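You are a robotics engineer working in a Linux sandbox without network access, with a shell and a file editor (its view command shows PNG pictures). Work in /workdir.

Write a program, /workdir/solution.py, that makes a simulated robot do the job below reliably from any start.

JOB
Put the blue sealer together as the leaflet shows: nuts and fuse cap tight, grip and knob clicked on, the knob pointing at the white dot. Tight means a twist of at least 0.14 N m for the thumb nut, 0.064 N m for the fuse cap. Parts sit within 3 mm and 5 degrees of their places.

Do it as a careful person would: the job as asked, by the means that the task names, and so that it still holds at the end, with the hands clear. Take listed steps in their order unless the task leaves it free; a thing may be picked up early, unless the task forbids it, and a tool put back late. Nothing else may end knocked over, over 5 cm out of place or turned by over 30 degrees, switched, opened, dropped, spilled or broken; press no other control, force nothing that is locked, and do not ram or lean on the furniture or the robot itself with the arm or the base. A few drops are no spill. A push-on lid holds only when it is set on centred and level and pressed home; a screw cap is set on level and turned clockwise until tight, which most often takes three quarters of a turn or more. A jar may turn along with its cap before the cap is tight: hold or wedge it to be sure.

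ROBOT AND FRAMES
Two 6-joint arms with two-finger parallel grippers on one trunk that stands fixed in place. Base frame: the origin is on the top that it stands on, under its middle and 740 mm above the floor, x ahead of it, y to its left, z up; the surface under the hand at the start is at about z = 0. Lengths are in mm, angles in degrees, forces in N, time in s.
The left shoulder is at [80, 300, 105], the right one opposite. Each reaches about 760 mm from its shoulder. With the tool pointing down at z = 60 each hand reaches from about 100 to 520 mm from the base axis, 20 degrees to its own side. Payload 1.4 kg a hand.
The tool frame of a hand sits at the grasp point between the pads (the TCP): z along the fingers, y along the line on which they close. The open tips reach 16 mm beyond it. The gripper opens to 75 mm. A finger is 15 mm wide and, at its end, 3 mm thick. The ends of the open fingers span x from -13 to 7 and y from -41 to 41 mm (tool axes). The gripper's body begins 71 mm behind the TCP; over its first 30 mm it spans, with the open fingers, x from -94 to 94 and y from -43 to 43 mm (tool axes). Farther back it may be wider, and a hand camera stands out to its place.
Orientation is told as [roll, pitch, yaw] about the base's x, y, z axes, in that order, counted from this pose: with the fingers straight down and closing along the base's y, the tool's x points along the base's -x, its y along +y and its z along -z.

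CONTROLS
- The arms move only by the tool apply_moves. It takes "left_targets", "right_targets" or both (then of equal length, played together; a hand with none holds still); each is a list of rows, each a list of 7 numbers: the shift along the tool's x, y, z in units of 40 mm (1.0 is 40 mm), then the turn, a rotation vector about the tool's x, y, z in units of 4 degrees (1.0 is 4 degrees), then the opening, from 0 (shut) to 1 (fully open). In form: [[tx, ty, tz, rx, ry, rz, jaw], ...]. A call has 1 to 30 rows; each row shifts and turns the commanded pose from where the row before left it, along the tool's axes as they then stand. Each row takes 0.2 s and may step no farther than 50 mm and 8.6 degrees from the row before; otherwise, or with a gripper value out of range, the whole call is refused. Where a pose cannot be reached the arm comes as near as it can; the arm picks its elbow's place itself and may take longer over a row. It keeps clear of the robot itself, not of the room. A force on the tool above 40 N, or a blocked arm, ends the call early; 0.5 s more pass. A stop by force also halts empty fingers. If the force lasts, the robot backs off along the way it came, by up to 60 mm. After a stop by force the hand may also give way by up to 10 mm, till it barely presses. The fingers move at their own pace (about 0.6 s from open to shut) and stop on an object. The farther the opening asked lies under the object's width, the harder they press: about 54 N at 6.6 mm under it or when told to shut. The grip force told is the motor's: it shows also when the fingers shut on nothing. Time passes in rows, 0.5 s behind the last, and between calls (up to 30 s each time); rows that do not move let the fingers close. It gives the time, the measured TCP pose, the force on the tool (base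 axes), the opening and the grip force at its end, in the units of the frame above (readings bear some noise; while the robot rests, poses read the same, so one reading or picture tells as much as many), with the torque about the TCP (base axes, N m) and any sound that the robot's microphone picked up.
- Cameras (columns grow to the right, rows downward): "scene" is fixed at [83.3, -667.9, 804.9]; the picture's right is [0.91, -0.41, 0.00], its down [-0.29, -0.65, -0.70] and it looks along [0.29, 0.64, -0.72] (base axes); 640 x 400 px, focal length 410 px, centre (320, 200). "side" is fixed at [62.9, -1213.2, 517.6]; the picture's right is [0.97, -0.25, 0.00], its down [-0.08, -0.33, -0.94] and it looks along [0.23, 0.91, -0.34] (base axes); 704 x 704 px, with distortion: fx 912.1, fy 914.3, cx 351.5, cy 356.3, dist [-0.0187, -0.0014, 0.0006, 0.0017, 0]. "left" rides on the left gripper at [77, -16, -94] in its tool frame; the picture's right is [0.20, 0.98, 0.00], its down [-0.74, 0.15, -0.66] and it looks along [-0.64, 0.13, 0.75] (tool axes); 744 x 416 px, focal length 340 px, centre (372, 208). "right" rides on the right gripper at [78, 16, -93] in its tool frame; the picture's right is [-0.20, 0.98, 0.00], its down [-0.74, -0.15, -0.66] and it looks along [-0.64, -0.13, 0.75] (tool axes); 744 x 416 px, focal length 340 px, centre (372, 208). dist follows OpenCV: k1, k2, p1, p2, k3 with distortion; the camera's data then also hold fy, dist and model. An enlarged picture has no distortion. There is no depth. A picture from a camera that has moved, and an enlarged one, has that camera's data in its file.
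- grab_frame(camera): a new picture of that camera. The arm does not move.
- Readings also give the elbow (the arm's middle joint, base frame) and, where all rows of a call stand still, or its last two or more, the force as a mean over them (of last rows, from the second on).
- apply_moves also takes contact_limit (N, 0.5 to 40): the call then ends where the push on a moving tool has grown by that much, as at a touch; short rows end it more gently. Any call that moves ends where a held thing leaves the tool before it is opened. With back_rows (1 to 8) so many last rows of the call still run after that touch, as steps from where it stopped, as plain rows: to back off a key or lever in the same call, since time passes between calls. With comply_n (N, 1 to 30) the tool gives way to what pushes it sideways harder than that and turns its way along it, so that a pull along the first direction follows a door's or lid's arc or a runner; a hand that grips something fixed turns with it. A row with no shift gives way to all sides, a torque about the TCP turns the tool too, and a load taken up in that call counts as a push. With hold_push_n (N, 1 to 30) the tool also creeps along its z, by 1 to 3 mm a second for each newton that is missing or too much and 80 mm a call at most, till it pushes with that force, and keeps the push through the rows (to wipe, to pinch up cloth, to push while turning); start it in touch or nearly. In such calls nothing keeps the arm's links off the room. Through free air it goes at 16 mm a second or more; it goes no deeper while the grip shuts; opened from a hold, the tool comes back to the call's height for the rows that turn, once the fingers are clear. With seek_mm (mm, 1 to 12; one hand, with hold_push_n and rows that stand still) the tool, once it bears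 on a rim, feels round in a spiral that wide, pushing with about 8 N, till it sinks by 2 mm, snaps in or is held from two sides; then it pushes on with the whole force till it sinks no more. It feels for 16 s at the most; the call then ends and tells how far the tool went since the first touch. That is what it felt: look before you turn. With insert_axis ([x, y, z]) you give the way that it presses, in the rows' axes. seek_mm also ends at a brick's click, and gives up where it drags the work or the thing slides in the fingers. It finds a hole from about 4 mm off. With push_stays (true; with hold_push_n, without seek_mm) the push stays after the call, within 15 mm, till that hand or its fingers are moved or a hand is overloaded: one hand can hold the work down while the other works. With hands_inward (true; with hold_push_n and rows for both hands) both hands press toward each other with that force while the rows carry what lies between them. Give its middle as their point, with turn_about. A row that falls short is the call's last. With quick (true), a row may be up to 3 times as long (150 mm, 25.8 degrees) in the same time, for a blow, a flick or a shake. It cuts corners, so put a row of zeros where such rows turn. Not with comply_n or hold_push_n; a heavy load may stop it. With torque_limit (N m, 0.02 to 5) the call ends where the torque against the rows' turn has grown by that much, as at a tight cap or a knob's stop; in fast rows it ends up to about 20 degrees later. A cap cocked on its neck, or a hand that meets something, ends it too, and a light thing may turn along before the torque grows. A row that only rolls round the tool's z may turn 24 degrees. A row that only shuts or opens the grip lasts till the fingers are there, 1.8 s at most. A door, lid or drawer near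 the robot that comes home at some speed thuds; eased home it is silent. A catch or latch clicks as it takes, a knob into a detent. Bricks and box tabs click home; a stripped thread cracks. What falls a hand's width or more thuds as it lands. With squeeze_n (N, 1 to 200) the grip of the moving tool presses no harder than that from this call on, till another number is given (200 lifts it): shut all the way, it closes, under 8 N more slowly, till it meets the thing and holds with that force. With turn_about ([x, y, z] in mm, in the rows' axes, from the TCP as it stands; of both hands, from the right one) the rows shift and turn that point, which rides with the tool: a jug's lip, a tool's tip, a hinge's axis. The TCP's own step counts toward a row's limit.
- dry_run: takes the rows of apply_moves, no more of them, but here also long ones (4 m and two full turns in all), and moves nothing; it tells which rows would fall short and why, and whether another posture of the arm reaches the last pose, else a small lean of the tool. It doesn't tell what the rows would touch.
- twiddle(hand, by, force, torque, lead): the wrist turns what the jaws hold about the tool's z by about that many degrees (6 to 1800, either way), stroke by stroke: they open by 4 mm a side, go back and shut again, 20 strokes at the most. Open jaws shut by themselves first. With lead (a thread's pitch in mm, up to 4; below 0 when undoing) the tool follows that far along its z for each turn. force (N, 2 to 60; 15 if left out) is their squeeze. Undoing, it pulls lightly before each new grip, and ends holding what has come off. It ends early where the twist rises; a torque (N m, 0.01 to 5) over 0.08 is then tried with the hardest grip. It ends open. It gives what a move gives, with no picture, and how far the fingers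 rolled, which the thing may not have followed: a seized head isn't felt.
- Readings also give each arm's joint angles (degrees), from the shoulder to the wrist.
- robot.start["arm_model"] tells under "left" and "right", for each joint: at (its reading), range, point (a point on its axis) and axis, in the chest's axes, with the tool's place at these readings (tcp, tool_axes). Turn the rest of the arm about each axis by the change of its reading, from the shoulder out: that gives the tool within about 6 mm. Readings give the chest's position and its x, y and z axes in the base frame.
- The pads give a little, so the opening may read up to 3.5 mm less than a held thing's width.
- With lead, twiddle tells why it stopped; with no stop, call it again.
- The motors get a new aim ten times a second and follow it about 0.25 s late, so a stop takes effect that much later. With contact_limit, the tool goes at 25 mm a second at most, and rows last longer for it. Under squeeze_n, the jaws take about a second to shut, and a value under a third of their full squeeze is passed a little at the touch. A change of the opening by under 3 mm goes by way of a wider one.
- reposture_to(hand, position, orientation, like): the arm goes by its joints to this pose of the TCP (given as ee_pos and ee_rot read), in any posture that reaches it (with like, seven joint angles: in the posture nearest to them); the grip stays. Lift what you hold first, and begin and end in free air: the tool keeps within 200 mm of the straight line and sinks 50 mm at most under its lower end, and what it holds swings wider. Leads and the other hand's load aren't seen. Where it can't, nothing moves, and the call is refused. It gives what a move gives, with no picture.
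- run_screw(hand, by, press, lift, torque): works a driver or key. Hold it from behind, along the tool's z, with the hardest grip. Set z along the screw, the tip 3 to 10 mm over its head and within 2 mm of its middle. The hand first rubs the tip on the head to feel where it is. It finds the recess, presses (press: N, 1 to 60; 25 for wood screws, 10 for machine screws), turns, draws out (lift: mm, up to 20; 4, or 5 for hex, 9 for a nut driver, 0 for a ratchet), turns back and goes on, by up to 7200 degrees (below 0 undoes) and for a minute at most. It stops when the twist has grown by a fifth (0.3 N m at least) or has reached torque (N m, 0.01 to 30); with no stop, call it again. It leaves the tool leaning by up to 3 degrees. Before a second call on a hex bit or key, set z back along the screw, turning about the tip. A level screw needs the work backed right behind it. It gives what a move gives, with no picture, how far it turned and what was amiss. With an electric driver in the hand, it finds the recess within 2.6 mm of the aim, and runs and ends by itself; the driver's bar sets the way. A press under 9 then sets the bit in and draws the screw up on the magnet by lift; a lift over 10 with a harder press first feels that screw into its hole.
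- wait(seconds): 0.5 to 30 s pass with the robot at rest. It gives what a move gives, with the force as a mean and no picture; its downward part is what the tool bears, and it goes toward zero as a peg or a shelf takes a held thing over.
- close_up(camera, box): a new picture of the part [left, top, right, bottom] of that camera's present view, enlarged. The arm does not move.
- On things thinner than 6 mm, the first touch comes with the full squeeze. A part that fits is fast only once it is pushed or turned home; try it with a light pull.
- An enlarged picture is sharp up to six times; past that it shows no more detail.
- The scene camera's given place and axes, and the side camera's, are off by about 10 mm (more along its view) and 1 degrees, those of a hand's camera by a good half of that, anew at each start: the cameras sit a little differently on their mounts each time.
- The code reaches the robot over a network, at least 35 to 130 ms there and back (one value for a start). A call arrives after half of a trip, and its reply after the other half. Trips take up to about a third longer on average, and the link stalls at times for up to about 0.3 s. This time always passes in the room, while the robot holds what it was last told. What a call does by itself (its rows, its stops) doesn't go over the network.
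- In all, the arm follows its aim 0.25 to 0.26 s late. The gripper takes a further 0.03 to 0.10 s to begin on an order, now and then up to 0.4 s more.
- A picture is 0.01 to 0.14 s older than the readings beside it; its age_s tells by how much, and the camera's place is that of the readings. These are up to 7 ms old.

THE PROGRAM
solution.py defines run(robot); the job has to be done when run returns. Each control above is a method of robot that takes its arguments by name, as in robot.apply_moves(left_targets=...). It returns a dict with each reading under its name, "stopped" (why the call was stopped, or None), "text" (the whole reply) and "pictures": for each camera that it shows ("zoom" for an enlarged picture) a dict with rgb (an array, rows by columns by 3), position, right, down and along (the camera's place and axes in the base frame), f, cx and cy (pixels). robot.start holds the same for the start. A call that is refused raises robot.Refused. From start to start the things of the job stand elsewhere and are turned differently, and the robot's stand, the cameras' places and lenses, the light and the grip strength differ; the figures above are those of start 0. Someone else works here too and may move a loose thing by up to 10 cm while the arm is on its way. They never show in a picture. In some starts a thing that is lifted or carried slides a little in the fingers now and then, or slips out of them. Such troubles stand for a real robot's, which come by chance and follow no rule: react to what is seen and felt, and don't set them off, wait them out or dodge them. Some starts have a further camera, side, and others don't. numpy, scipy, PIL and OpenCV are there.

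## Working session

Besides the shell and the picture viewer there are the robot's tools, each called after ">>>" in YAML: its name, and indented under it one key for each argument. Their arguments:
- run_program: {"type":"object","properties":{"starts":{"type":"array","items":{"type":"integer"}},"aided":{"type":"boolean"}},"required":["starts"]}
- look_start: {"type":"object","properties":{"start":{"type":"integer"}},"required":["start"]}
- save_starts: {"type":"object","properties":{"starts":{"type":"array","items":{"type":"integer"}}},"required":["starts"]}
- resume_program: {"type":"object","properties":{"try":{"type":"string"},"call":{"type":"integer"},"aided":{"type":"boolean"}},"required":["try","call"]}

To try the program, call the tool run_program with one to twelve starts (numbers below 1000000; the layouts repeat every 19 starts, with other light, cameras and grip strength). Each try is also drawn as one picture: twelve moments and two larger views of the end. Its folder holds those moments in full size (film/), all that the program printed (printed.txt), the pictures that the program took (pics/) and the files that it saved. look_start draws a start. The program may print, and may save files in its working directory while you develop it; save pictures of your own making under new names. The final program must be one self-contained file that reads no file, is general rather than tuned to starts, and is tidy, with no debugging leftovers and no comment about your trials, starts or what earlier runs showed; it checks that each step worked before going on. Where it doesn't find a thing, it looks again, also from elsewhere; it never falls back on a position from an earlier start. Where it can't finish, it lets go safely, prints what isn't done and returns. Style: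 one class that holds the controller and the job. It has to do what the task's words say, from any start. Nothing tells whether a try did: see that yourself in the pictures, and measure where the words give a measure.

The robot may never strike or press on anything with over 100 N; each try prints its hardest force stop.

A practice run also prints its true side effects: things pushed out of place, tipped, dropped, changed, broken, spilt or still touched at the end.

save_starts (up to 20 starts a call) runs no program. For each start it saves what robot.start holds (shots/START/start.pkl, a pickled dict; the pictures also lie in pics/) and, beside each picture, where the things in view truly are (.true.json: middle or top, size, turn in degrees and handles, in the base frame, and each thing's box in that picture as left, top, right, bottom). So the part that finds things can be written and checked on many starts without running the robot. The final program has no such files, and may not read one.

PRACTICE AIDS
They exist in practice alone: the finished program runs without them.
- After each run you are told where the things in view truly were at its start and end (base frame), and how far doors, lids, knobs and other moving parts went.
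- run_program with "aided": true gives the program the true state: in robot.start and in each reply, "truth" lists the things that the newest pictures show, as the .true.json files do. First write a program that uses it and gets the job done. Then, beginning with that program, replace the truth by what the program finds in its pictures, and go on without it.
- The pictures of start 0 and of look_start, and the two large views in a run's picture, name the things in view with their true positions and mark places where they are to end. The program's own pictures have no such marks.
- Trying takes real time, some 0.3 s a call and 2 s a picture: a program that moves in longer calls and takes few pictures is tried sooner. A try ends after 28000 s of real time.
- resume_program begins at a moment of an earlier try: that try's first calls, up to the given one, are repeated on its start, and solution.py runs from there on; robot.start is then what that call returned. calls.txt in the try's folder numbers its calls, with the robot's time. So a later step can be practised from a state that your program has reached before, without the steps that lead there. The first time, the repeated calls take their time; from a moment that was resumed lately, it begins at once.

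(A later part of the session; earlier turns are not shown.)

>>> run_program:
  starts: [0,2,3,5,8,10,12,13,15,16,17]
  aided: true

```text
start 0: the program ran to its end; ended at 433 s after 268 calls; force stops 0; side effects: none; picture: runs/026_start0/film.png
truly, at the start (base frame, mm): sealer base middle [333.0, 37.0, 45.0], turned -91.0 degrees; insulating bar middle [208.0, 308.0, 7.0], turned -57.0 degrees; heating element middle [378.0, 318.0, 18.0], turned -91.0 degrees; strip cover middle [542.0, 327.0, 8.0], turned -136.0 degrees; clamp strip middle [582.0, -291.0, 4.0], turned -111.0 degrees; clamp strip middle [474.0, -270.0, 4.0], turned 87.0 degrees; fuse middle [314.0, 379.0, 24.0], turned 89.0 degrees; pressure arm middle [117.0, 42.0, 23.0], turned -91.0 degrees; hinge pin middle [204.0, 144.0, 7.0], turned 135.0 degrees; thumb nut middle [259.0, -174.0, 9.0], turned -91.0 degrees; thumb nut middle [176.0, -105.0, 9.0], turned 105.0 degrees; thumb nut middle [450.0, -107.0, 9.0], turned 159.0 degrees; thumb nut middle [422.0, -195.0, 9.0], turned -112.0 degrees; fuse cap middle [232.0, -365.0, 11.0], turned -101.0 degrees; timer knob middle [421.0, -273.0, 9.0], turned -80.0 degrees; palm grip middle [245.0, -238.0, 13.0], turned 89.0 degrees
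truly, at the end (base frame, mm): sealer base middle [333.0, 37.0, 45.0], turned -91.0 degrees; insulating bar middle [208.0, 308.0, 7.0], turned -57.0 degrees; heating element middle [378.0, 318.0, 18.0], turned -91.0 degrees; strip cover middle [542.0, 327.0, 8.0], turned -136.0 degrees; clamp strip middle [582.0, -291.0, 4.0], turned -111.0 degrees; clamp strip middle [474.0, -270.0, 4.0], turned 87.0 degrees; fuse middle [314.0, 379.0, 24.0], turned 89.0 degrees; pressure arm middle [117.0, 42.0, 23.0], turned -91.0 degrees; hinge pin middle [204.0, 144.0, 7.0], turned 135.0 degrees; thumb nut middle [355.0, -35.0, 80.0], turned -46.0 degrees; thumb nut middle [224.0, -83.0, 10.0], turned -173.0 degrees; thumb nut middle [360.0, 149.0, 80.0], turned -111.0 degrees; thumb nut middle [344.0, -165.0, 10.0], turned 110.0 degrees; fuse cap middle [232.0, -365.0, 11.0], turned -101.0 degrees; timer knob middle [294.0, 3.0, 59.0], turned -91.0 degrees; palm grip middle [245.0, -238.0, 13.0], turned 89.0 degrees
Setback: the thumb nut slipped out of the right hand
== thumb nut True 144 30
Setback: the thumb nut slipped out of the left hand
== thumb nut True 332 48
Setback: the timer knob slipped out of the right hand
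== timer knob True 432 14
sim 432 cpu 95 real 700 {'apply_moves': 369, 'reposture_to': 1, 'grab_frame': 59, 'close_up': 49} calls 268

start 2: the program ran to its end; ended at 663 s after 341 calls; force stops 0; side effects: none; picture: runs/026_start2/film.png
truly, at the start (base frame, mm): sealer base middle [370.0, 42.0, 45.0], turned -97.0 degrees; insulating bar middle [119.0, 36.0, 7.0], turned 68.0 degrees; heating element middle [396.0, 312.0, 18.0], turned -94.0 degrees; strip cover middle [559.0, 311.0, 8.0], turned -13.0 degrees; clamp strip middle [407.0, -263.0, 4.0], turned -91.0 degrees; clamp strip middle [522.0, -276.0, 4.0], turned -21.0 degrees; fuse middle [336.0, 377.0, 24.0], turned 86.0 degrees; pressure arm middle [236.0, 53.0, 23.0], turned -91.0 degrees; hinge pin middle [534.0, 222.0, 8.0], turned -98.0 degrees; thumb nut middle [160.0, -88.0, 9.0], turned 57.0 degrees; thumb nut middle [311.0, -198.0, 9.0], turned -15.0 degrees; thumb nut middle [420.0, -151.0, 9.0], turned -134.0 degrees; thumb nut middle [244.0, -132.0, 9.0], turned 107.0 degrees; fuse cap middle [309.0, -264.0, 11.0], turned 58.0 degrees; timer knob middle [325.0, -317.0, 9.0], turned 101.0 degrees; palm grip middle [252.0, -275.0, 13.0], turned 87.0 degrees
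truly, at the end (base frame, mm): sealer base middle [370.0, 42.0, 45.0], turned -97.0 degrees; insulating bar middle [119.0, 36.0, 7.0], turned 68.0 degrees; heating element middle [396.0, 312.0, 18.0], turned -94.0 degrees; strip cover middle [559.0, 311.0, 8.0], turned -13.0 degrees; clamp strip middle [407.0, -263.0, 4.0], turned -91.0 degrees; clamp strip middle [522.0, -276.0, 4.0], turned -21.0 degrees; fuse middle [297.0, 356.0, 8.0], turned 90.0 degrees; pressure arm middle [236.0, 53.0, 23.0], turned -91.0 degrees; hinge pin middle [534.0, 222.0, 8.0], turned -98.0 degrees; thumb nut middle [160.0, -88.0, 9.0], turned 57.0 degrees; thumb nut middle [311.0, -198.0, 9.0], turned -15.0 degrees; thumb nut middle [420.0, -151.0, 9.0], turned -134.0 degrees; thumb nut middle [244.0, -132.0, 9.0], turned 107.0 degrees; fuse cap middle [342.0, 123.0, 77.0], turned -119.0 degrees; timer knob middle [328.0, 13.0, 59.0], turned -95.0 degrees; palm grip middle [252.0, -275.0, 13.0], turned 87.0 degrees
Setback: the fuse slipped out of the left hand
Setback: the left arm was stopped: out of reach
Setback: the left arm was stopped: out of reach
== fuse None 366 121
Setback: the timer knob slipped out of the right hand
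== timer knob True 478 27
Setback: the fuse cap slipped out of the right hand
== fuse cap True 662 44
sim 662 cpu 195 real 1067 {'apply_moves': 488, 'reposture_to': 3, 'grab_frame': 69, 'close_up': 76} calls 340

start 3: the program ran to its end; ended at 579 s after 324 calls; force stops 0; side effects: none; picture: runs/026_start3/film.png
truly, at the start (base frame, mm): sealer base middle [412.0, 316.0, 45.0], turned -88.0 degrees; insulating bar middle [118.0, 454.0, 7.0], turned -104.0 degrees; heating element middle [308.0, 614.0, 18.0], turned -89.0 degrees; strip cover middle [446.0, 581.0, 8.0], turned 91.0 degrees; clamp strip middle [555.0, 6.0, 4.0], turned 175.0 degrees; clamp strip middle [458.0, 24.0, 4.0], turned -85.0 degrees; fuse middle [241.0, 673.0, 24.0], turned 91.0 degrees; pressure arm middle [265.0, 296.0, 23.0], turned -95.0 degrees; hinge pin middle [533.0, 644.0, 7.0], turned -10.0 degrees; thumb nut middle [124.0, 197.0, 9.0], turned -95.0 degrees; thumb nut middle [388.0, 20.0, 9.0], turned 76.0 degrees; thumb nut middle [302.0, 121.0, 9.0], turned 101.0 degrees; thumb nut middle [294.0, 33.0, 9.0], turned 70.0 degrees; fuse cap middle [187.0, 14.0, 11.0], turned -59.0 degrees; timer knob middle [333.0, -18.0, 9.0], turned 7.0 degrees; palm grip middle [98.0, 102.0, 13.0], turned -27.0 degrees
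truly, at the end (base frame, mm): sealer base middle [412.0, 315.0, 45.0], turned -88.0 degrees; insulating bar middle [118.0, 454.0, 7.0], turned -104.0 degrees; heating element middle [308.0, 614.0, 18.0], turned -89.0 degrees; strip cover middle [447.0, 581.0, 8.0], turned 92.0 degrees; clamp strip middle [555.0, 6.0, 4.0], turned 175.0 degrees; clamp strip middle [458.0, 24.0, 4.0], turned -85.0 degrees; fuse middle [241.0, 673.0, 24.0], turned 91.0 degrees; pressure arm middle [265.0, 296.0, 23.0], turned -95.0 degrees; hinge pin middle [533.0, 644.0, 7.0], turned -10.0 degrees; thumb nut middle [433.0, 428.0, 80.0], turned 175.0 degrees; thumb nut middle [438.0, 244.0, 80.0], turned 153.0 degrees; thumb nut middle [419.0, 549.0, 10.0], turned -75.0 degrees; thumb nut middle [261.0, 92.0, 10.0], turned -150.0 degrees; fuse cap middle [372.0, 392.0, 79.0], turned 63.0 degrees; timer knob middle [333.0, -18.0, 9.0], turned 7.0 degrees; palm grip middle [98.0, 102.0, 13.0], turned -27.0 degrees
Setback: the thumb nut slipped out of the left hand
== thumb nut True 222 85
Setback: the thumb nut slipped out of the left hand
== thumb nut True 363 25
Setback: the fuse cap slipped out of the left hand
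== fuse cap True 578 64
sim 578 cpu 178 real 998 {'apply_moves': 475, 'reposture_to': 2, 'grab_frame': 71, 'close_up': 65} calls 324

start 5: the program ran to its end; ended at 713 s after 473 calls; force stops 0; side effects: none; picture: runs/026_start5/film.png
truly, at the start (base frame, mm): sealer base middle [409.0, 231.0, 45.0], turned -90.0 degrees; insulating bar middle [60.0, 463.0, 7.0], turned -107.0 degrees; heating element middle [392.0, 503.0, 18.0], turned -93.0 degrees; strip cover middle [574.0, 512.0, 8.0], turned 54.0 degrees; clamp strip middle [403.0, -23.0, 4.0], turned -89.0 degrees; clamp strip middle [553.0, -106.0, 4.0], turned 29.0 degrees; pressure arm middle [220.0, 190.0, 23.0], turned -91.0 degrees; hinge pin middle [143.0, 248.0, 7.0], turned 125.0 degrees; thumb nut middle [284.0, 72.0, 9.0], turned 107.0 degrees; thumb nut middle [293.0, -29.0, 9.0], turned 70.0 degrees; thumb nut middle [327.0, 49.0, 9.0], turned -178.0 degrees; thumb nut middle [267.0, 122.0, 9.0], turned -127.0 degrees; fuse cap middle [173.0, -74.0, 11.0], turned 77.0 degrees; timer knob middle [381.0, -129.0, 9.0], turned -2.0 degrees; palm grip middle [228.0, -15.0, 13.0], turned -63.0 degrees; black divider middle [393.0, -267.0, 20.0], turned -90.0 degrees
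truly, at the end (base frame, mm): sealer base middle [409.0, 231.0, 45.0], turned -90.0 degrees; insulating bar middle [60.0, 463.0, 7.0], turned -107.0 degrees; heating element middle [392.0, 503.0, 18.0], turned -93.0 degrees; strip cover middle [434.0, 252.0, 58.0], turned -90.0 degrees; clamp strip middle [403.0, -23.0, 4.0], turned -89.0 degrees; clamp strip middle [553.0, -106.0, 4.0], turned 29.0 degrees; pressure arm middle [434.0, 239.0, 90.0], turned -90.0 degrees; hinge pin middle [427.0, 106.0, 78.0], turned -91.0 degrees; thumb nut middle [284.0, 72.0, 9.0], turned 107.0 degrees; thumb nut middle [293.0, -29.0, 9.0], turned 70.0 degrees; thumb nut middle [327.0, 49.0, 9.0], turned -178.0 degrees; thumb nut middle [267.0, 122.0, 9.0], turned -127.0 degrees; fuse cap middle [173.0, -74.0, 11.0], turned 77.0 degrees; timer knob middle [381.0, -129.0, 9.0], turned -2.0 degrees; palm grip middle [434.0, 360.0, 116.0], turned 24.0 degrees; cream divider middle [273.0, -267.0, 20.0], turned -90.0 degrees
== strip cover True 95 14
== pressure arm True 201 26
Setback: the hinge pin slipped out of the left hand
Setback: the hinge pin was not caught
== hinge pin True 467 54
Setback: the palm grip slipped out of the left hand
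== palm grip True 713 47
sim 713 cpu 144 real 1167 {'apply_moves': 636, 'reposture_to': 1, 'grab_frame': 111, 'close_up': 106} calls 473

start 8: the program ran to its end; ended at 863 s after 405 calls; force stops 0; side effects: none; picture: runs/026_start8/film.png
truly, at the start (base frame, mm): sealer base middle [404.0, 235.0, 45.0], turned -93.0 degrees; insulating bar middle [150.0, 476.0, 7.0], turned 59.0 degrees; heating element middle [405.0, 511.0, 18.0], turned -89.0 degrees; strip cover middle [524.0, 559.0, 8.0], turned 116.0 degrees; clamp strip middle [168.0, 113.0, 4.0], turned 74.0 degrees; clamp strip middle [560.0, -91.0, 4.0], turned -131.0 degrees; fuse middle [339.0, 570.0, 24.0], turned 91.0 degrees; pressure arm middle [244.0, 340.0, 23.0], turned 97.0 degrees; hinge pin middle [325.0, 450.0, 16.0], turned 2.0 degrees; thumb nut middle [289.0, 136.0, 9.0], turned -133.0 degrees; thumb nut middle [348.0, -85.0, 9.0], turned 83.0 degrees; thumb nut middle [278.0, -1.0, 9.0], turned 155.0 degrees; thumb nut middle [434.0, -37.0, 9.0], turned -32.0 degrees; fuse cap middle [304.0, -119.0, 11.0], turned -163.0 degrees; timer knob middle [400.0, -132.0, 9.0], turned 110.0 degrees; palm grip middle [165.0, -15.0, 13.0], turned -175.0 degrees
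truly, at the end (base frame, mm): sealer base middle [404.0, 235.0, 45.0], turned -93.0 degrees; heating element middle [405.0, 511.0, 18.0], turned -89.0 degrees; strip cover middle [524.0, 559.0, 8.0], turned 116.0 degrees; clamp strip middle [168.0, 114.0, 4.0], turned 75.0 degrees; clamp strip middle [560.0, -91.0, 4.0], turned -131.0 degrees; fuse middle [354.0, 321.0, 66.0], turned 36.0 degrees; pressure arm middle [244.0, 340.0, 23.0], turned 97.0 degrees; hinge pin middle [325.0, 450.0, 17.0], turned 2.0 degrees; thumb nut middle [191.0, 118.0, 10.0], turned 145.0 degrees; thumb nut middle [348.0, -85.0, 9.0], turned 83.0 degrees; thumb nut middle [424.0, 162.0, 80.0], turned -147.0 degrees; thumb nut middle [434.0, -37.0, 9.0], turned -32.0 degrees; fuse cap middle [304.0, -119.0, 11.0], turned -163.0 degrees; timer knob middle [180.0, 300.0, 13.0], turned -166.0 degrees; palm grip middle [165.0, -15.0, 13.0], turned -175.0 degrees; cream divider middle [273.0, -267.0, 20.0], turned -90.0 degrees
Setback: the thumb nut slipped out of the left hand
== thumb nut True 198 81
Setback: the fuse slipped out of the left hand
== fuse None 529 100
Setback: the timer knob slipped out of the left hand
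Setback: the timer knob is not where it was
== timer knob None 863 97
sim 863 cpu 282 real 1327 {'apply_moves': 633, 'reposture_to': 1, 'grab_frame': 91, 'close_up': 75} calls 405

start 10: the program ran to its end; ended at 517 s after 286 calls; force stops 0; side effects: none; picture: runs/026_start10/film.png
truly, at the start (base frame, mm): sealer base middle [386.0, 220.0, 45.0], turned -88.0 degrees; insulating bar middle [170.0, 451.0, 7.0], turned -100.0 degrees; heating element middle [372.0, 503.0, 18.0], turned -91.0 degrees; strip cover middle [617.0, 476.0, 8.0], turned 165.0 degrees; clamp strip middle [390.0, -28.0, 4.0], turned -91.0 degrees; clamp strip middle [462.0, -57.0, 4.0], turned -81.0 degrees; fuse middle [308.0, 564.0, 24.0], turned 89.0 degrees; pressure arm middle [192.0, 219.0, 23.0], turned -93.0 degrees; hinge pin middle [455.0, 436.0, 7.0], turned 106.0 degrees; thumb nut middle [289.0, 148.0, 9.0], turned -8.0 degrees; thumb nut middle [287.0, 77.0, 9.0], turned -93.0 degrees; thumb nut middle [311.0, 33.0, 9.0], turned 88.0 degrees; thumb nut middle [333.0, -8.0, 9.0], turned 70.0 degrees; fuse cap middle [248.0, -18.0, 11.0], turned 117.0 degrees; timer knob middle [345.0, -72.0, 9.0], turned 168.0 degrees; palm grip middle [112.0, -2.0, 13.0], turned 140.0 degrees
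truly, at the end (base frame, mm): sealer base middle [386.0, 221.0, 45.0], turned -88.0 degrees; insulating bar middle [170.0, 451.0, 7.0], turned -100.0 degrees; heating element middle [365.0, 525.0, 16.0], turned -99.0 degrees; strip cover middle [617.0, 476.0, 8.0], turned 165.0 degrees; clamp strip middle [390.0, -28.0, 4.0], turned -91.0 degrees; clamp strip middle [462.0, -57.0, 4.0], turned -81.0 degrees; fuse middle [308.0, 564.0, 24.0], turned 89.0 degrees; pressure arm middle [192.0, 219.0, 23.0], turned -93.0 degrees; hinge pin middle [455.0, 436.0, 7.0], turned 106.0 degrees; thumb nut middle [413.0, 149.0, 80.0], turned 100.0 degrees; thumb nut middle [245.0, -30.0, 10.0], turned 172.0 degrees; thumb nut middle [334.0, 361.0, 10.0], turned -49.0 degrees; thumb nut middle [407.0, 333.0, 80.0], turned 95.0 degrees; fuse cap middle [237.0, -10.0, 11.0], turned 91.0 degrees; timer knob middle [350.0, 184.0, 59.0], turned -87.0 degrees; palm grip middle [112.0, -2.0, 13.0], turned 140.0 degrees
Setback: the thumb nut slipped out of the left hand
Setback: the thumb nut was not caught
== thumb nut True 195 63
Setback: the thumb nut slipped out of the left hand
== thumb nut True 305 29
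Setback: the timer knob slipped out of the left hand
== timer knob True 516 64
sim 516 cpu 159 real 889 {'apply_moves': 423, 'reposture_to': 1, 'grab_frame': 69, 'close_up': 61} calls 286

start 12: the program ran to its end; ended at 825 s after 486 calls; force stops 0; side effects: none; picture: runs/026_start12/film.png
truly, at the start (base frame, mm): sealer base middle [399.0, 227.0, 45.0], turned -92.0 degrees; insulating bar middle [55.0, 449.0, 7.0], turned -111.0 degrees; heating element middle [362.0, 506.0, 18.0], turned -78.0 degrees; strip cover middle [443.0, 500.0, 8.0], turned -91.0 degrees; clamp strip middle [416.0, -139.0, 4.0], turned -177.0 degrees; clamp strip middle [437.0, -24.0, 4.0], turned 77.0 degrees; fuse middle [286.0, 551.0, 24.0], turned 102.0 degrees; pressure arm middle [152.0, 269.0, 23.0], turned 91.0 degrees; hinge pin middle [190.0, 505.0, 7.0], turned 42.0 degrees; thumb nut middle [253.0, 116.0, 9.0], turned 81.0 degrees; thumb nut middle [201.0, 41.0, 9.0], turned 96.0 degrees; thumb nut middle [372.0, 37.0, 9.0], turned 114.0 degrees; thumb nut middle [277.0, -8.0, 9.0], turned -178.0 degrees; fuse cap middle [240.0, -50.0, 11.0], turned 47.0 degrees; timer knob middle [312.0, -57.0, 9.0], turned -39.0 degrees; palm grip middle [128.0, 20.0, 13.0], turned -77.0 degrees
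truly, at the end (base frame, mm): sealer base middle [399.0, 227.0, 45.0], turned -92.0 degrees; insulating bar middle [55.0, 449.0, 7.0], turned -111.0 degrees; heating element middle [362.0, 506.0, 18.0], turned -78.0 degrees; strip cover middle [423.0, 247.0, 58.0], turned 88.0 degrees; clamp strip middle [416.0, -139.0, 4.0], turned -177.0 degrees; clamp strip middle [437.0, -24.0, 4.0], turned 77.0 degrees; fuse middle [286.0, 551.0, 24.0], turned 102.0 degrees; pressure arm middle [424.0, 234.0, 90.0], turned -92.0 degrees; hinge pin middle [411.0, 102.0, 78.0], turned 89.0 degrees; thumb nut middle [251.0, 115.0, 9.0], turned 85.0 degrees; thumb nut middle [201.0, 41.0, 9.0], turned 96.0 degrees; thumb nut middle [372.0, 37.0, 9.0], turned 114.0 degrees; thumb nut middle [277.0, -8.0, 9.0], turned -178.0 degrees; fuse cap middle [240.0, -50.0, 11.0], turned 47.0 degrees; timer knob middle [312.0, -57.0, 9.0], turned -39.0 degrees; palm grip middle [485.0, 328.0, 23.0], turned -75.0 degrees
== strip cover True 111 19
Setback: the pressure arm slipped out of the left hand
Setback: the pressure arm does not sit in the fingers as it should
== pressure arm True 348 70
Setback: the hinge pin slipped out of the left hand
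== hinge pin True 495 22
Setback: the palm grip slipped out of the left hand
== palm grip None 825 140
sim 825 cpu 255 real 1337 {'apply_moves': 668, 'reposture_to': 1, 'grab_frame': 126, 'close_up': 109} calls 486

start 13: the program ran to its end; ended at 723 s after 340 calls; force stops 0; side effects: none; picture: runs/026_start13/film.png
truly, at the start (base frame, mm): sealer base middle [361.0, 134.0, 45.0], turned -90.0 degrees; insulating bar middle [481.0, 240.0, 7.0], turned 94.0 degrees; heating element middle [385.0, 399.0, 18.0], turned -91.0 degrees; strip cover middle [542.0, 403.0, 8.0], turned 165.0 degrees; clamp strip middle [404.0, -100.0, 4.0], turned -87.0 degrees; clamp strip middle [526.0, -221.0, 4.0], turned 145.0 degrees; fuse middle [321.0, 460.0, 24.0], turned 89.0 degrees; pressure arm middle [137.0, 48.0, 23.0], turned 85.0 degrees; hinge pin middle [232.0, 362.0, 7.0], turned 35.0 degrees; thumb nut middle [255.0, 41.0, 9.0], turned -176.0 degrees; thumb nut middle [224.0, -3.0, 9.0], turned -140.0 degrees; thumb nut middle [356.0, -46.0, 9.0], turned 90.0 degrees; thumb nut middle [290.0, -97.0, 9.0], turned 62.0 degrees; fuse cap middle [95.0, -155.0, 11.0], turned -24.0 degrees; timer knob middle [473.0, -101.0, 9.0], turned -18.0 degrees; palm grip middle [212.0, -138.0, 13.0], turned -11.0 degrees
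truly, at the end (base frame, mm): sealer base middle [361.0, 134.0, 45.0], turned -90.0 degrees; insulating bar middle [481.0, 240.0, 7.0], turned 94.0 degrees; heating element middle [385.0, 399.0, 18.0], turned -91.0 degrees; strip cover middle [542.0, 403.0, 8.0], turned 165.0 degrees; clamp strip middle [404.0, -100.0, 4.0], turned -87.0 degrees; clamp strip middle [526.0, -221.0, 4.0], turned 145.0 degrees; fuse middle [321.0, 460.0, 24.0], turned 89.0 degrees; pressure arm middle [137.0, 48.0, 23.0], turned 85.0 degrees; hinge pin middle [232.0, 362.0, 7.0], turned 35.0 degrees; thumb nut middle [386.0, 62.0, 80.0], turned -85.0 degrees; thumb nut middle [204.0, 28.0, 10.0], turned -152.0 degrees; thumb nut middle [356.0, -46.0, 9.0], turned 90.0 degrees; thumb nut middle [290.0, -97.0, 9.0], turned 62.0 degrees; fuse cap middle [323.0, 212.0, 77.0], turned 39.0 degrees; timer knob middle [230.0, 136.0, 13.0], turned 13.0 degrees; palm grip middle [212.0, -138.0, 13.0], turned -11.0 degrees
Setback: the thumb nut slipped out of the left hand
== thumb nut True 156 45
Setback: the timer knob slipped out of the right hand
== timer knob None 498 114
Setback: the fuse cap slipped out of the left hand
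== fuse cap True 722 59
sim 722 cpu 221 real 1127 {'apply_moves': 544, 'reposture_to': 1, 'grab_frame': 64, 'close_up': 59} calls 340

start 15: the program ran to its end; ended at 807 s after 378 calls; force stops 0; side effects: none; picture: runs/026_start15/film.png
truly, at the start (base frame, mm): sealer base middle [408.0, 214.0, 45.0], turned -88.0 degrees; insulating bar middle [128.0, 473.0, 7.0], turned -93.0 degrees; heating element middle [406.0, 501.0, 18.0], turned -98.0 degrees; strip cover middle [529.0, 553.0, 8.0], turned 51.0 degrees; clamp strip middle [422.0, -31.0, 4.0], turned -94.0 degrees; clamp strip middle [582.0, -61.0, 4.0], turned 68.0 degrees; fuse middle [349.0, 569.0, 24.0], turned 82.0 degrees; pressure arm middle [234.0, 262.0, 23.0], turned -82.0 degrees; hinge pin middle [304.0, 614.0, 7.0], turned -65.0 degrees; thumb nut middle [276.0, 69.0, 9.0], turned 135.0 degrees; thumb nut middle [250.0, 12.0, 9.0], turned 118.0 degrees; thumb nut middle [315.0, 15.0, 9.0], turned 89.0 degrees; thumb nut middle [289.0, -48.0, 9.0], turned 76.0 degrees; fuse cap middle [348.0, -116.0, 11.0], turned 113.0 degrees; timer knob middle [370.0, -64.0, 9.0], turned -112.0 degrees; palm grip middle [210.0, -83.0, 13.0], turned 83.0 degrees
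truly, at the end (base frame, mm): sealer base middle [408.0, 214.0, 45.0], turned -88.0 degrees; insulating bar middle [128.0, 473.0, 7.0], turned -93.0 degrees; heating element middle [406.0, 501.0, 18.0], turned -98.0 degrees; strip cover middle [529.0, 553.0, 8.0], turned 51.0 degrees; clamp strip middle [425.0, -32.0, 4.0], turned -94.0 degrees; clamp strip middle [582.0, -61.0, 4.0], turned 68.0 degrees; fuse middle [289.0, 535.0, 16.0], turned 84.0 degrees; pressure arm middle [234.0, 262.0, 23.0], turned -82.0 degrees; hinge pin middle [304.0, 614.0, 7.0], turned -65.0 degrees; thumb nut middle [275.0, 69.0, 9.0], turned 135.0 degrees; thumb nut middle [384.0, -52.0, 11.0], turned 50.0 degrees; thumb nut middle [315.0, 15.0, 9.0], turned 90.0 degrees; thumb nut middle [435.0, 143.0, 80.0], turned 154.0 degrees; fuse cap middle [367.0, 290.0, 79.0], turned 169.0 degrees; timer knob middle [367.0, -68.0, 9.0], turned -108.0 degrees; palm grip middle [210.0, -83.0, 13.0], turned 83.0 degrees
Setback: the thumb nut slipped out of the left hand
== thumb nut True 156 39
Setback: the fuse slipped out of the left hand
== fuse None 491 118
Setback: the fuse cap slipped out of the left hand
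Setback: the fuse cap is not where it was
== fuse cap True 806 91
sim 806 cpu 251 real 1243 {'apply_moves': 596, 'reposture_to': 1, 'grab_frame': 85, 'close_up': 72} calls 378

start 16: the program ran to its end; ended at 709 s after 452 calls; force stops 0; side effects: none; picture: runs/026_start16/film.png
truly, at the start (base frame, mm): sealer base middle [414.0, 314.0, 45.0], turned -90.0 degrees; insulating bar middle [156.0, 517.0, 7.0], turned -51.0 degrees; heating element middle [363.0, 607.0, 18.0], turned -75.0 degrees; strip cover middle [461.0, 566.0, 8.0], turned -91.0 degrees; clamp strip middle [393.0, 75.0, 4.0], turned 79.0 degrees; clamp strip middle [477.0, 84.0, 4.0], turned -84.0 degrees; pressure arm middle [154.0, 250.0, 23.0], turned -93.0 degrees; hinge pin middle [219.0, 651.0, 7.0], turned 171.0 degrees; thumb nut middle [249.0, 226.0, 9.0], turned 101.0 degrees; thumb nut middle [211.0, 133.0, 9.0], turned 119.0 degrees; thumb nut middle [272.0, 146.0, 9.0], turned 85.0 degrees; thumb nut middle [318.0, 152.0, 9.0], turned -114.0 degrees; fuse cap middle [322.0, 60.0, 11.0], turned -146.0 degrees; timer knob middle [317.0, 5.0, 9.0], turned 42.0 degrees; palm grip middle [223.0, 31.0, 13.0], turned 46.0 degrees; black divider middle [393.0, -167.0, 20.0], turned -90.0 degrees
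truly, at the end (base frame, mm): sealer base middle [414.0, 314.0, 45.0], turned -90.0 degrees; insulating bar middle [156.0, 517.0, 7.0], turned -51.0 degrees; heating element middle [363.0, 607.0, 18.0], turned -75.0 degrees; strip cover middle [438.0, 335.0, 58.0], turned -89.0 degrees; clamp strip middle [393.0, 75.0, 4.0], turned 79.0 degrees; clamp strip middle [477.0, 84.0, 4.0], turned -84.0 degrees; pressure arm middle [439.0, 322.0, 90.0], turned -90.0 degrees; hinge pin middle [431.0, 189.0, 78.0], turned 89.0 degrees; thumb nut middle [249.0, 226.0, 9.0], turned 101.0 degrees; thumb nut middle [211.0, 133.0, 9.0], turned 119.0 degrees; thumb nut middle [272.0, 146.0, 9.0], turned 85.0 degrees; thumb nut middle [318.0, 152.0, 9.0], turned -114.0 degrees; fuse cap middle [322.0, 60.0, 11.0], turned -146.0 degrees; timer knob middle [317.0, 5.0, 9.0], turned 42.0 degrees; palm grip middle [438.0, 443.0, 116.0], turned -150.0 degrees; sealer leaflet middle [614.0, 325.0, 133.0], turned -90.0 degrees
== strip cover True 120 23
== pressure arm True 235 30
== hinge pin True 403 33
Setback: the palm grip slipped out of the left hand
Setback: the fingers did not get round the palm grip
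Setback: the fingers did not get round the palm grip
== palm grip True 709 58
sim 709 cpu 147 real 1091 {'apply_moves': 594, 'reposture_to': 1, 'grab_frame': 97, 'close_up': 88} calls 452

start 17: the program ran to its end; ended at 602 s after 424 calls; force stops 0; side effects: none; picture: runs/026_start17/film.png
truly, at the start (base frame, mm): sealer base middle [382.0, 138.0, 45.0], turned -81.0 degrees; insulating bar middle [152.0, 390.0, 7.0], turned 8.0 degrees; heating element middle [360.0, 411.0, 18.0], turned -93.0 degrees; strip cover middle [490.0, 433.0, 8.0], turned 54.0 degrees; clamp strip middle [400.0, -133.0, 4.0], turned -88.0 degrees; clamp strip middle [513.0, -167.0, 4.0], turned -171.0 degrees; fuse middle [298.0, 474.0, 24.0], turned 87.0 degrees; pressure arm middle [169.0, 192.0, 23.0], turned 78.0 degrees; hinge pin middle [214.0, 400.0, 21.0], turned 98.0 degrees; thumb nut middle [265.0, 56.0, 9.0], turned 71.0 degrees; thumb nut middle [229.0, -85.0, 9.0], turned -21.0 degrees; thumb nut middle [230.0, -31.0, 9.0], turned -26.0 degrees; thumb nut middle [458.0, -109.0, 9.0], turned -124.0 degrees; fuse cap middle [323.0, -162.0, 11.0], turned -140.0 degrees; timer knob middle [450.0, -227.0, 9.0], turned 3.0 degrees; palm grip middle [212.0, -182.0, 13.0], turned 28.0 degrees
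truly, at the end (base frame, mm): sealer base middle [382.0, 138.0, 45.0], turned -81.0 degrees; insulating bar middle [403.0, 161.0, 57.0], turned 99.0 degrees; heating element middle [360.0, 411.0, 18.0], turned -93.0 degrees; strip cover middle [403.0, 161.0, 58.0], turned -81.0 degrees; clamp strip middle [428.0, 165.0, 56.0], turned -82.0 degrees; clamp strip middle [513.0, -167.0, 4.0], turned -171.0 degrees; fuse middle [298.0, 474.0, 24.0], turned 87.0 degrees; pressure arm middle [169.0, 192.0, 23.0], turned 78.0 degrees; hinge pin middle [257.0, 413.0, 32.0], turned 110.0 degrees; thumb nut middle [428.0, 166.0, 73.0], turned -60.0 degrees; thumb nut middle [229.0, -85.0, 9.0], turned -21.0 degrees; thumb nut middle [230.0, -31.0, 9.0], turned -26.0 degrees; thumb nut middle [458.0, -109.0, 9.0], turned -124.0 degrees; fuse cap middle [323.0, -162.0, 11.0], turned -140.0 degrees; timer knob middle [450.0, -227.0, 9.0], turned 3.0 degrees; palm grip middle [212.0, -182.0, 13.0], turned 28.0 degrees
Setback: the insulating bar slipped out of the left hand
== insulating bar True 280 45
== strip cover True 343 12
Setback: the clamp strip slipped out of the left hand
== clamp strip True 474 23
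Setback: the thumb nut slipped out of the left hand
== thumb nut True 601 28
sim 601 cpu 112 real 996 {'apply_moves': 573, 'reposture_to': 1, 'grab_frame': 103, 'close_up': 86} calls 424
```

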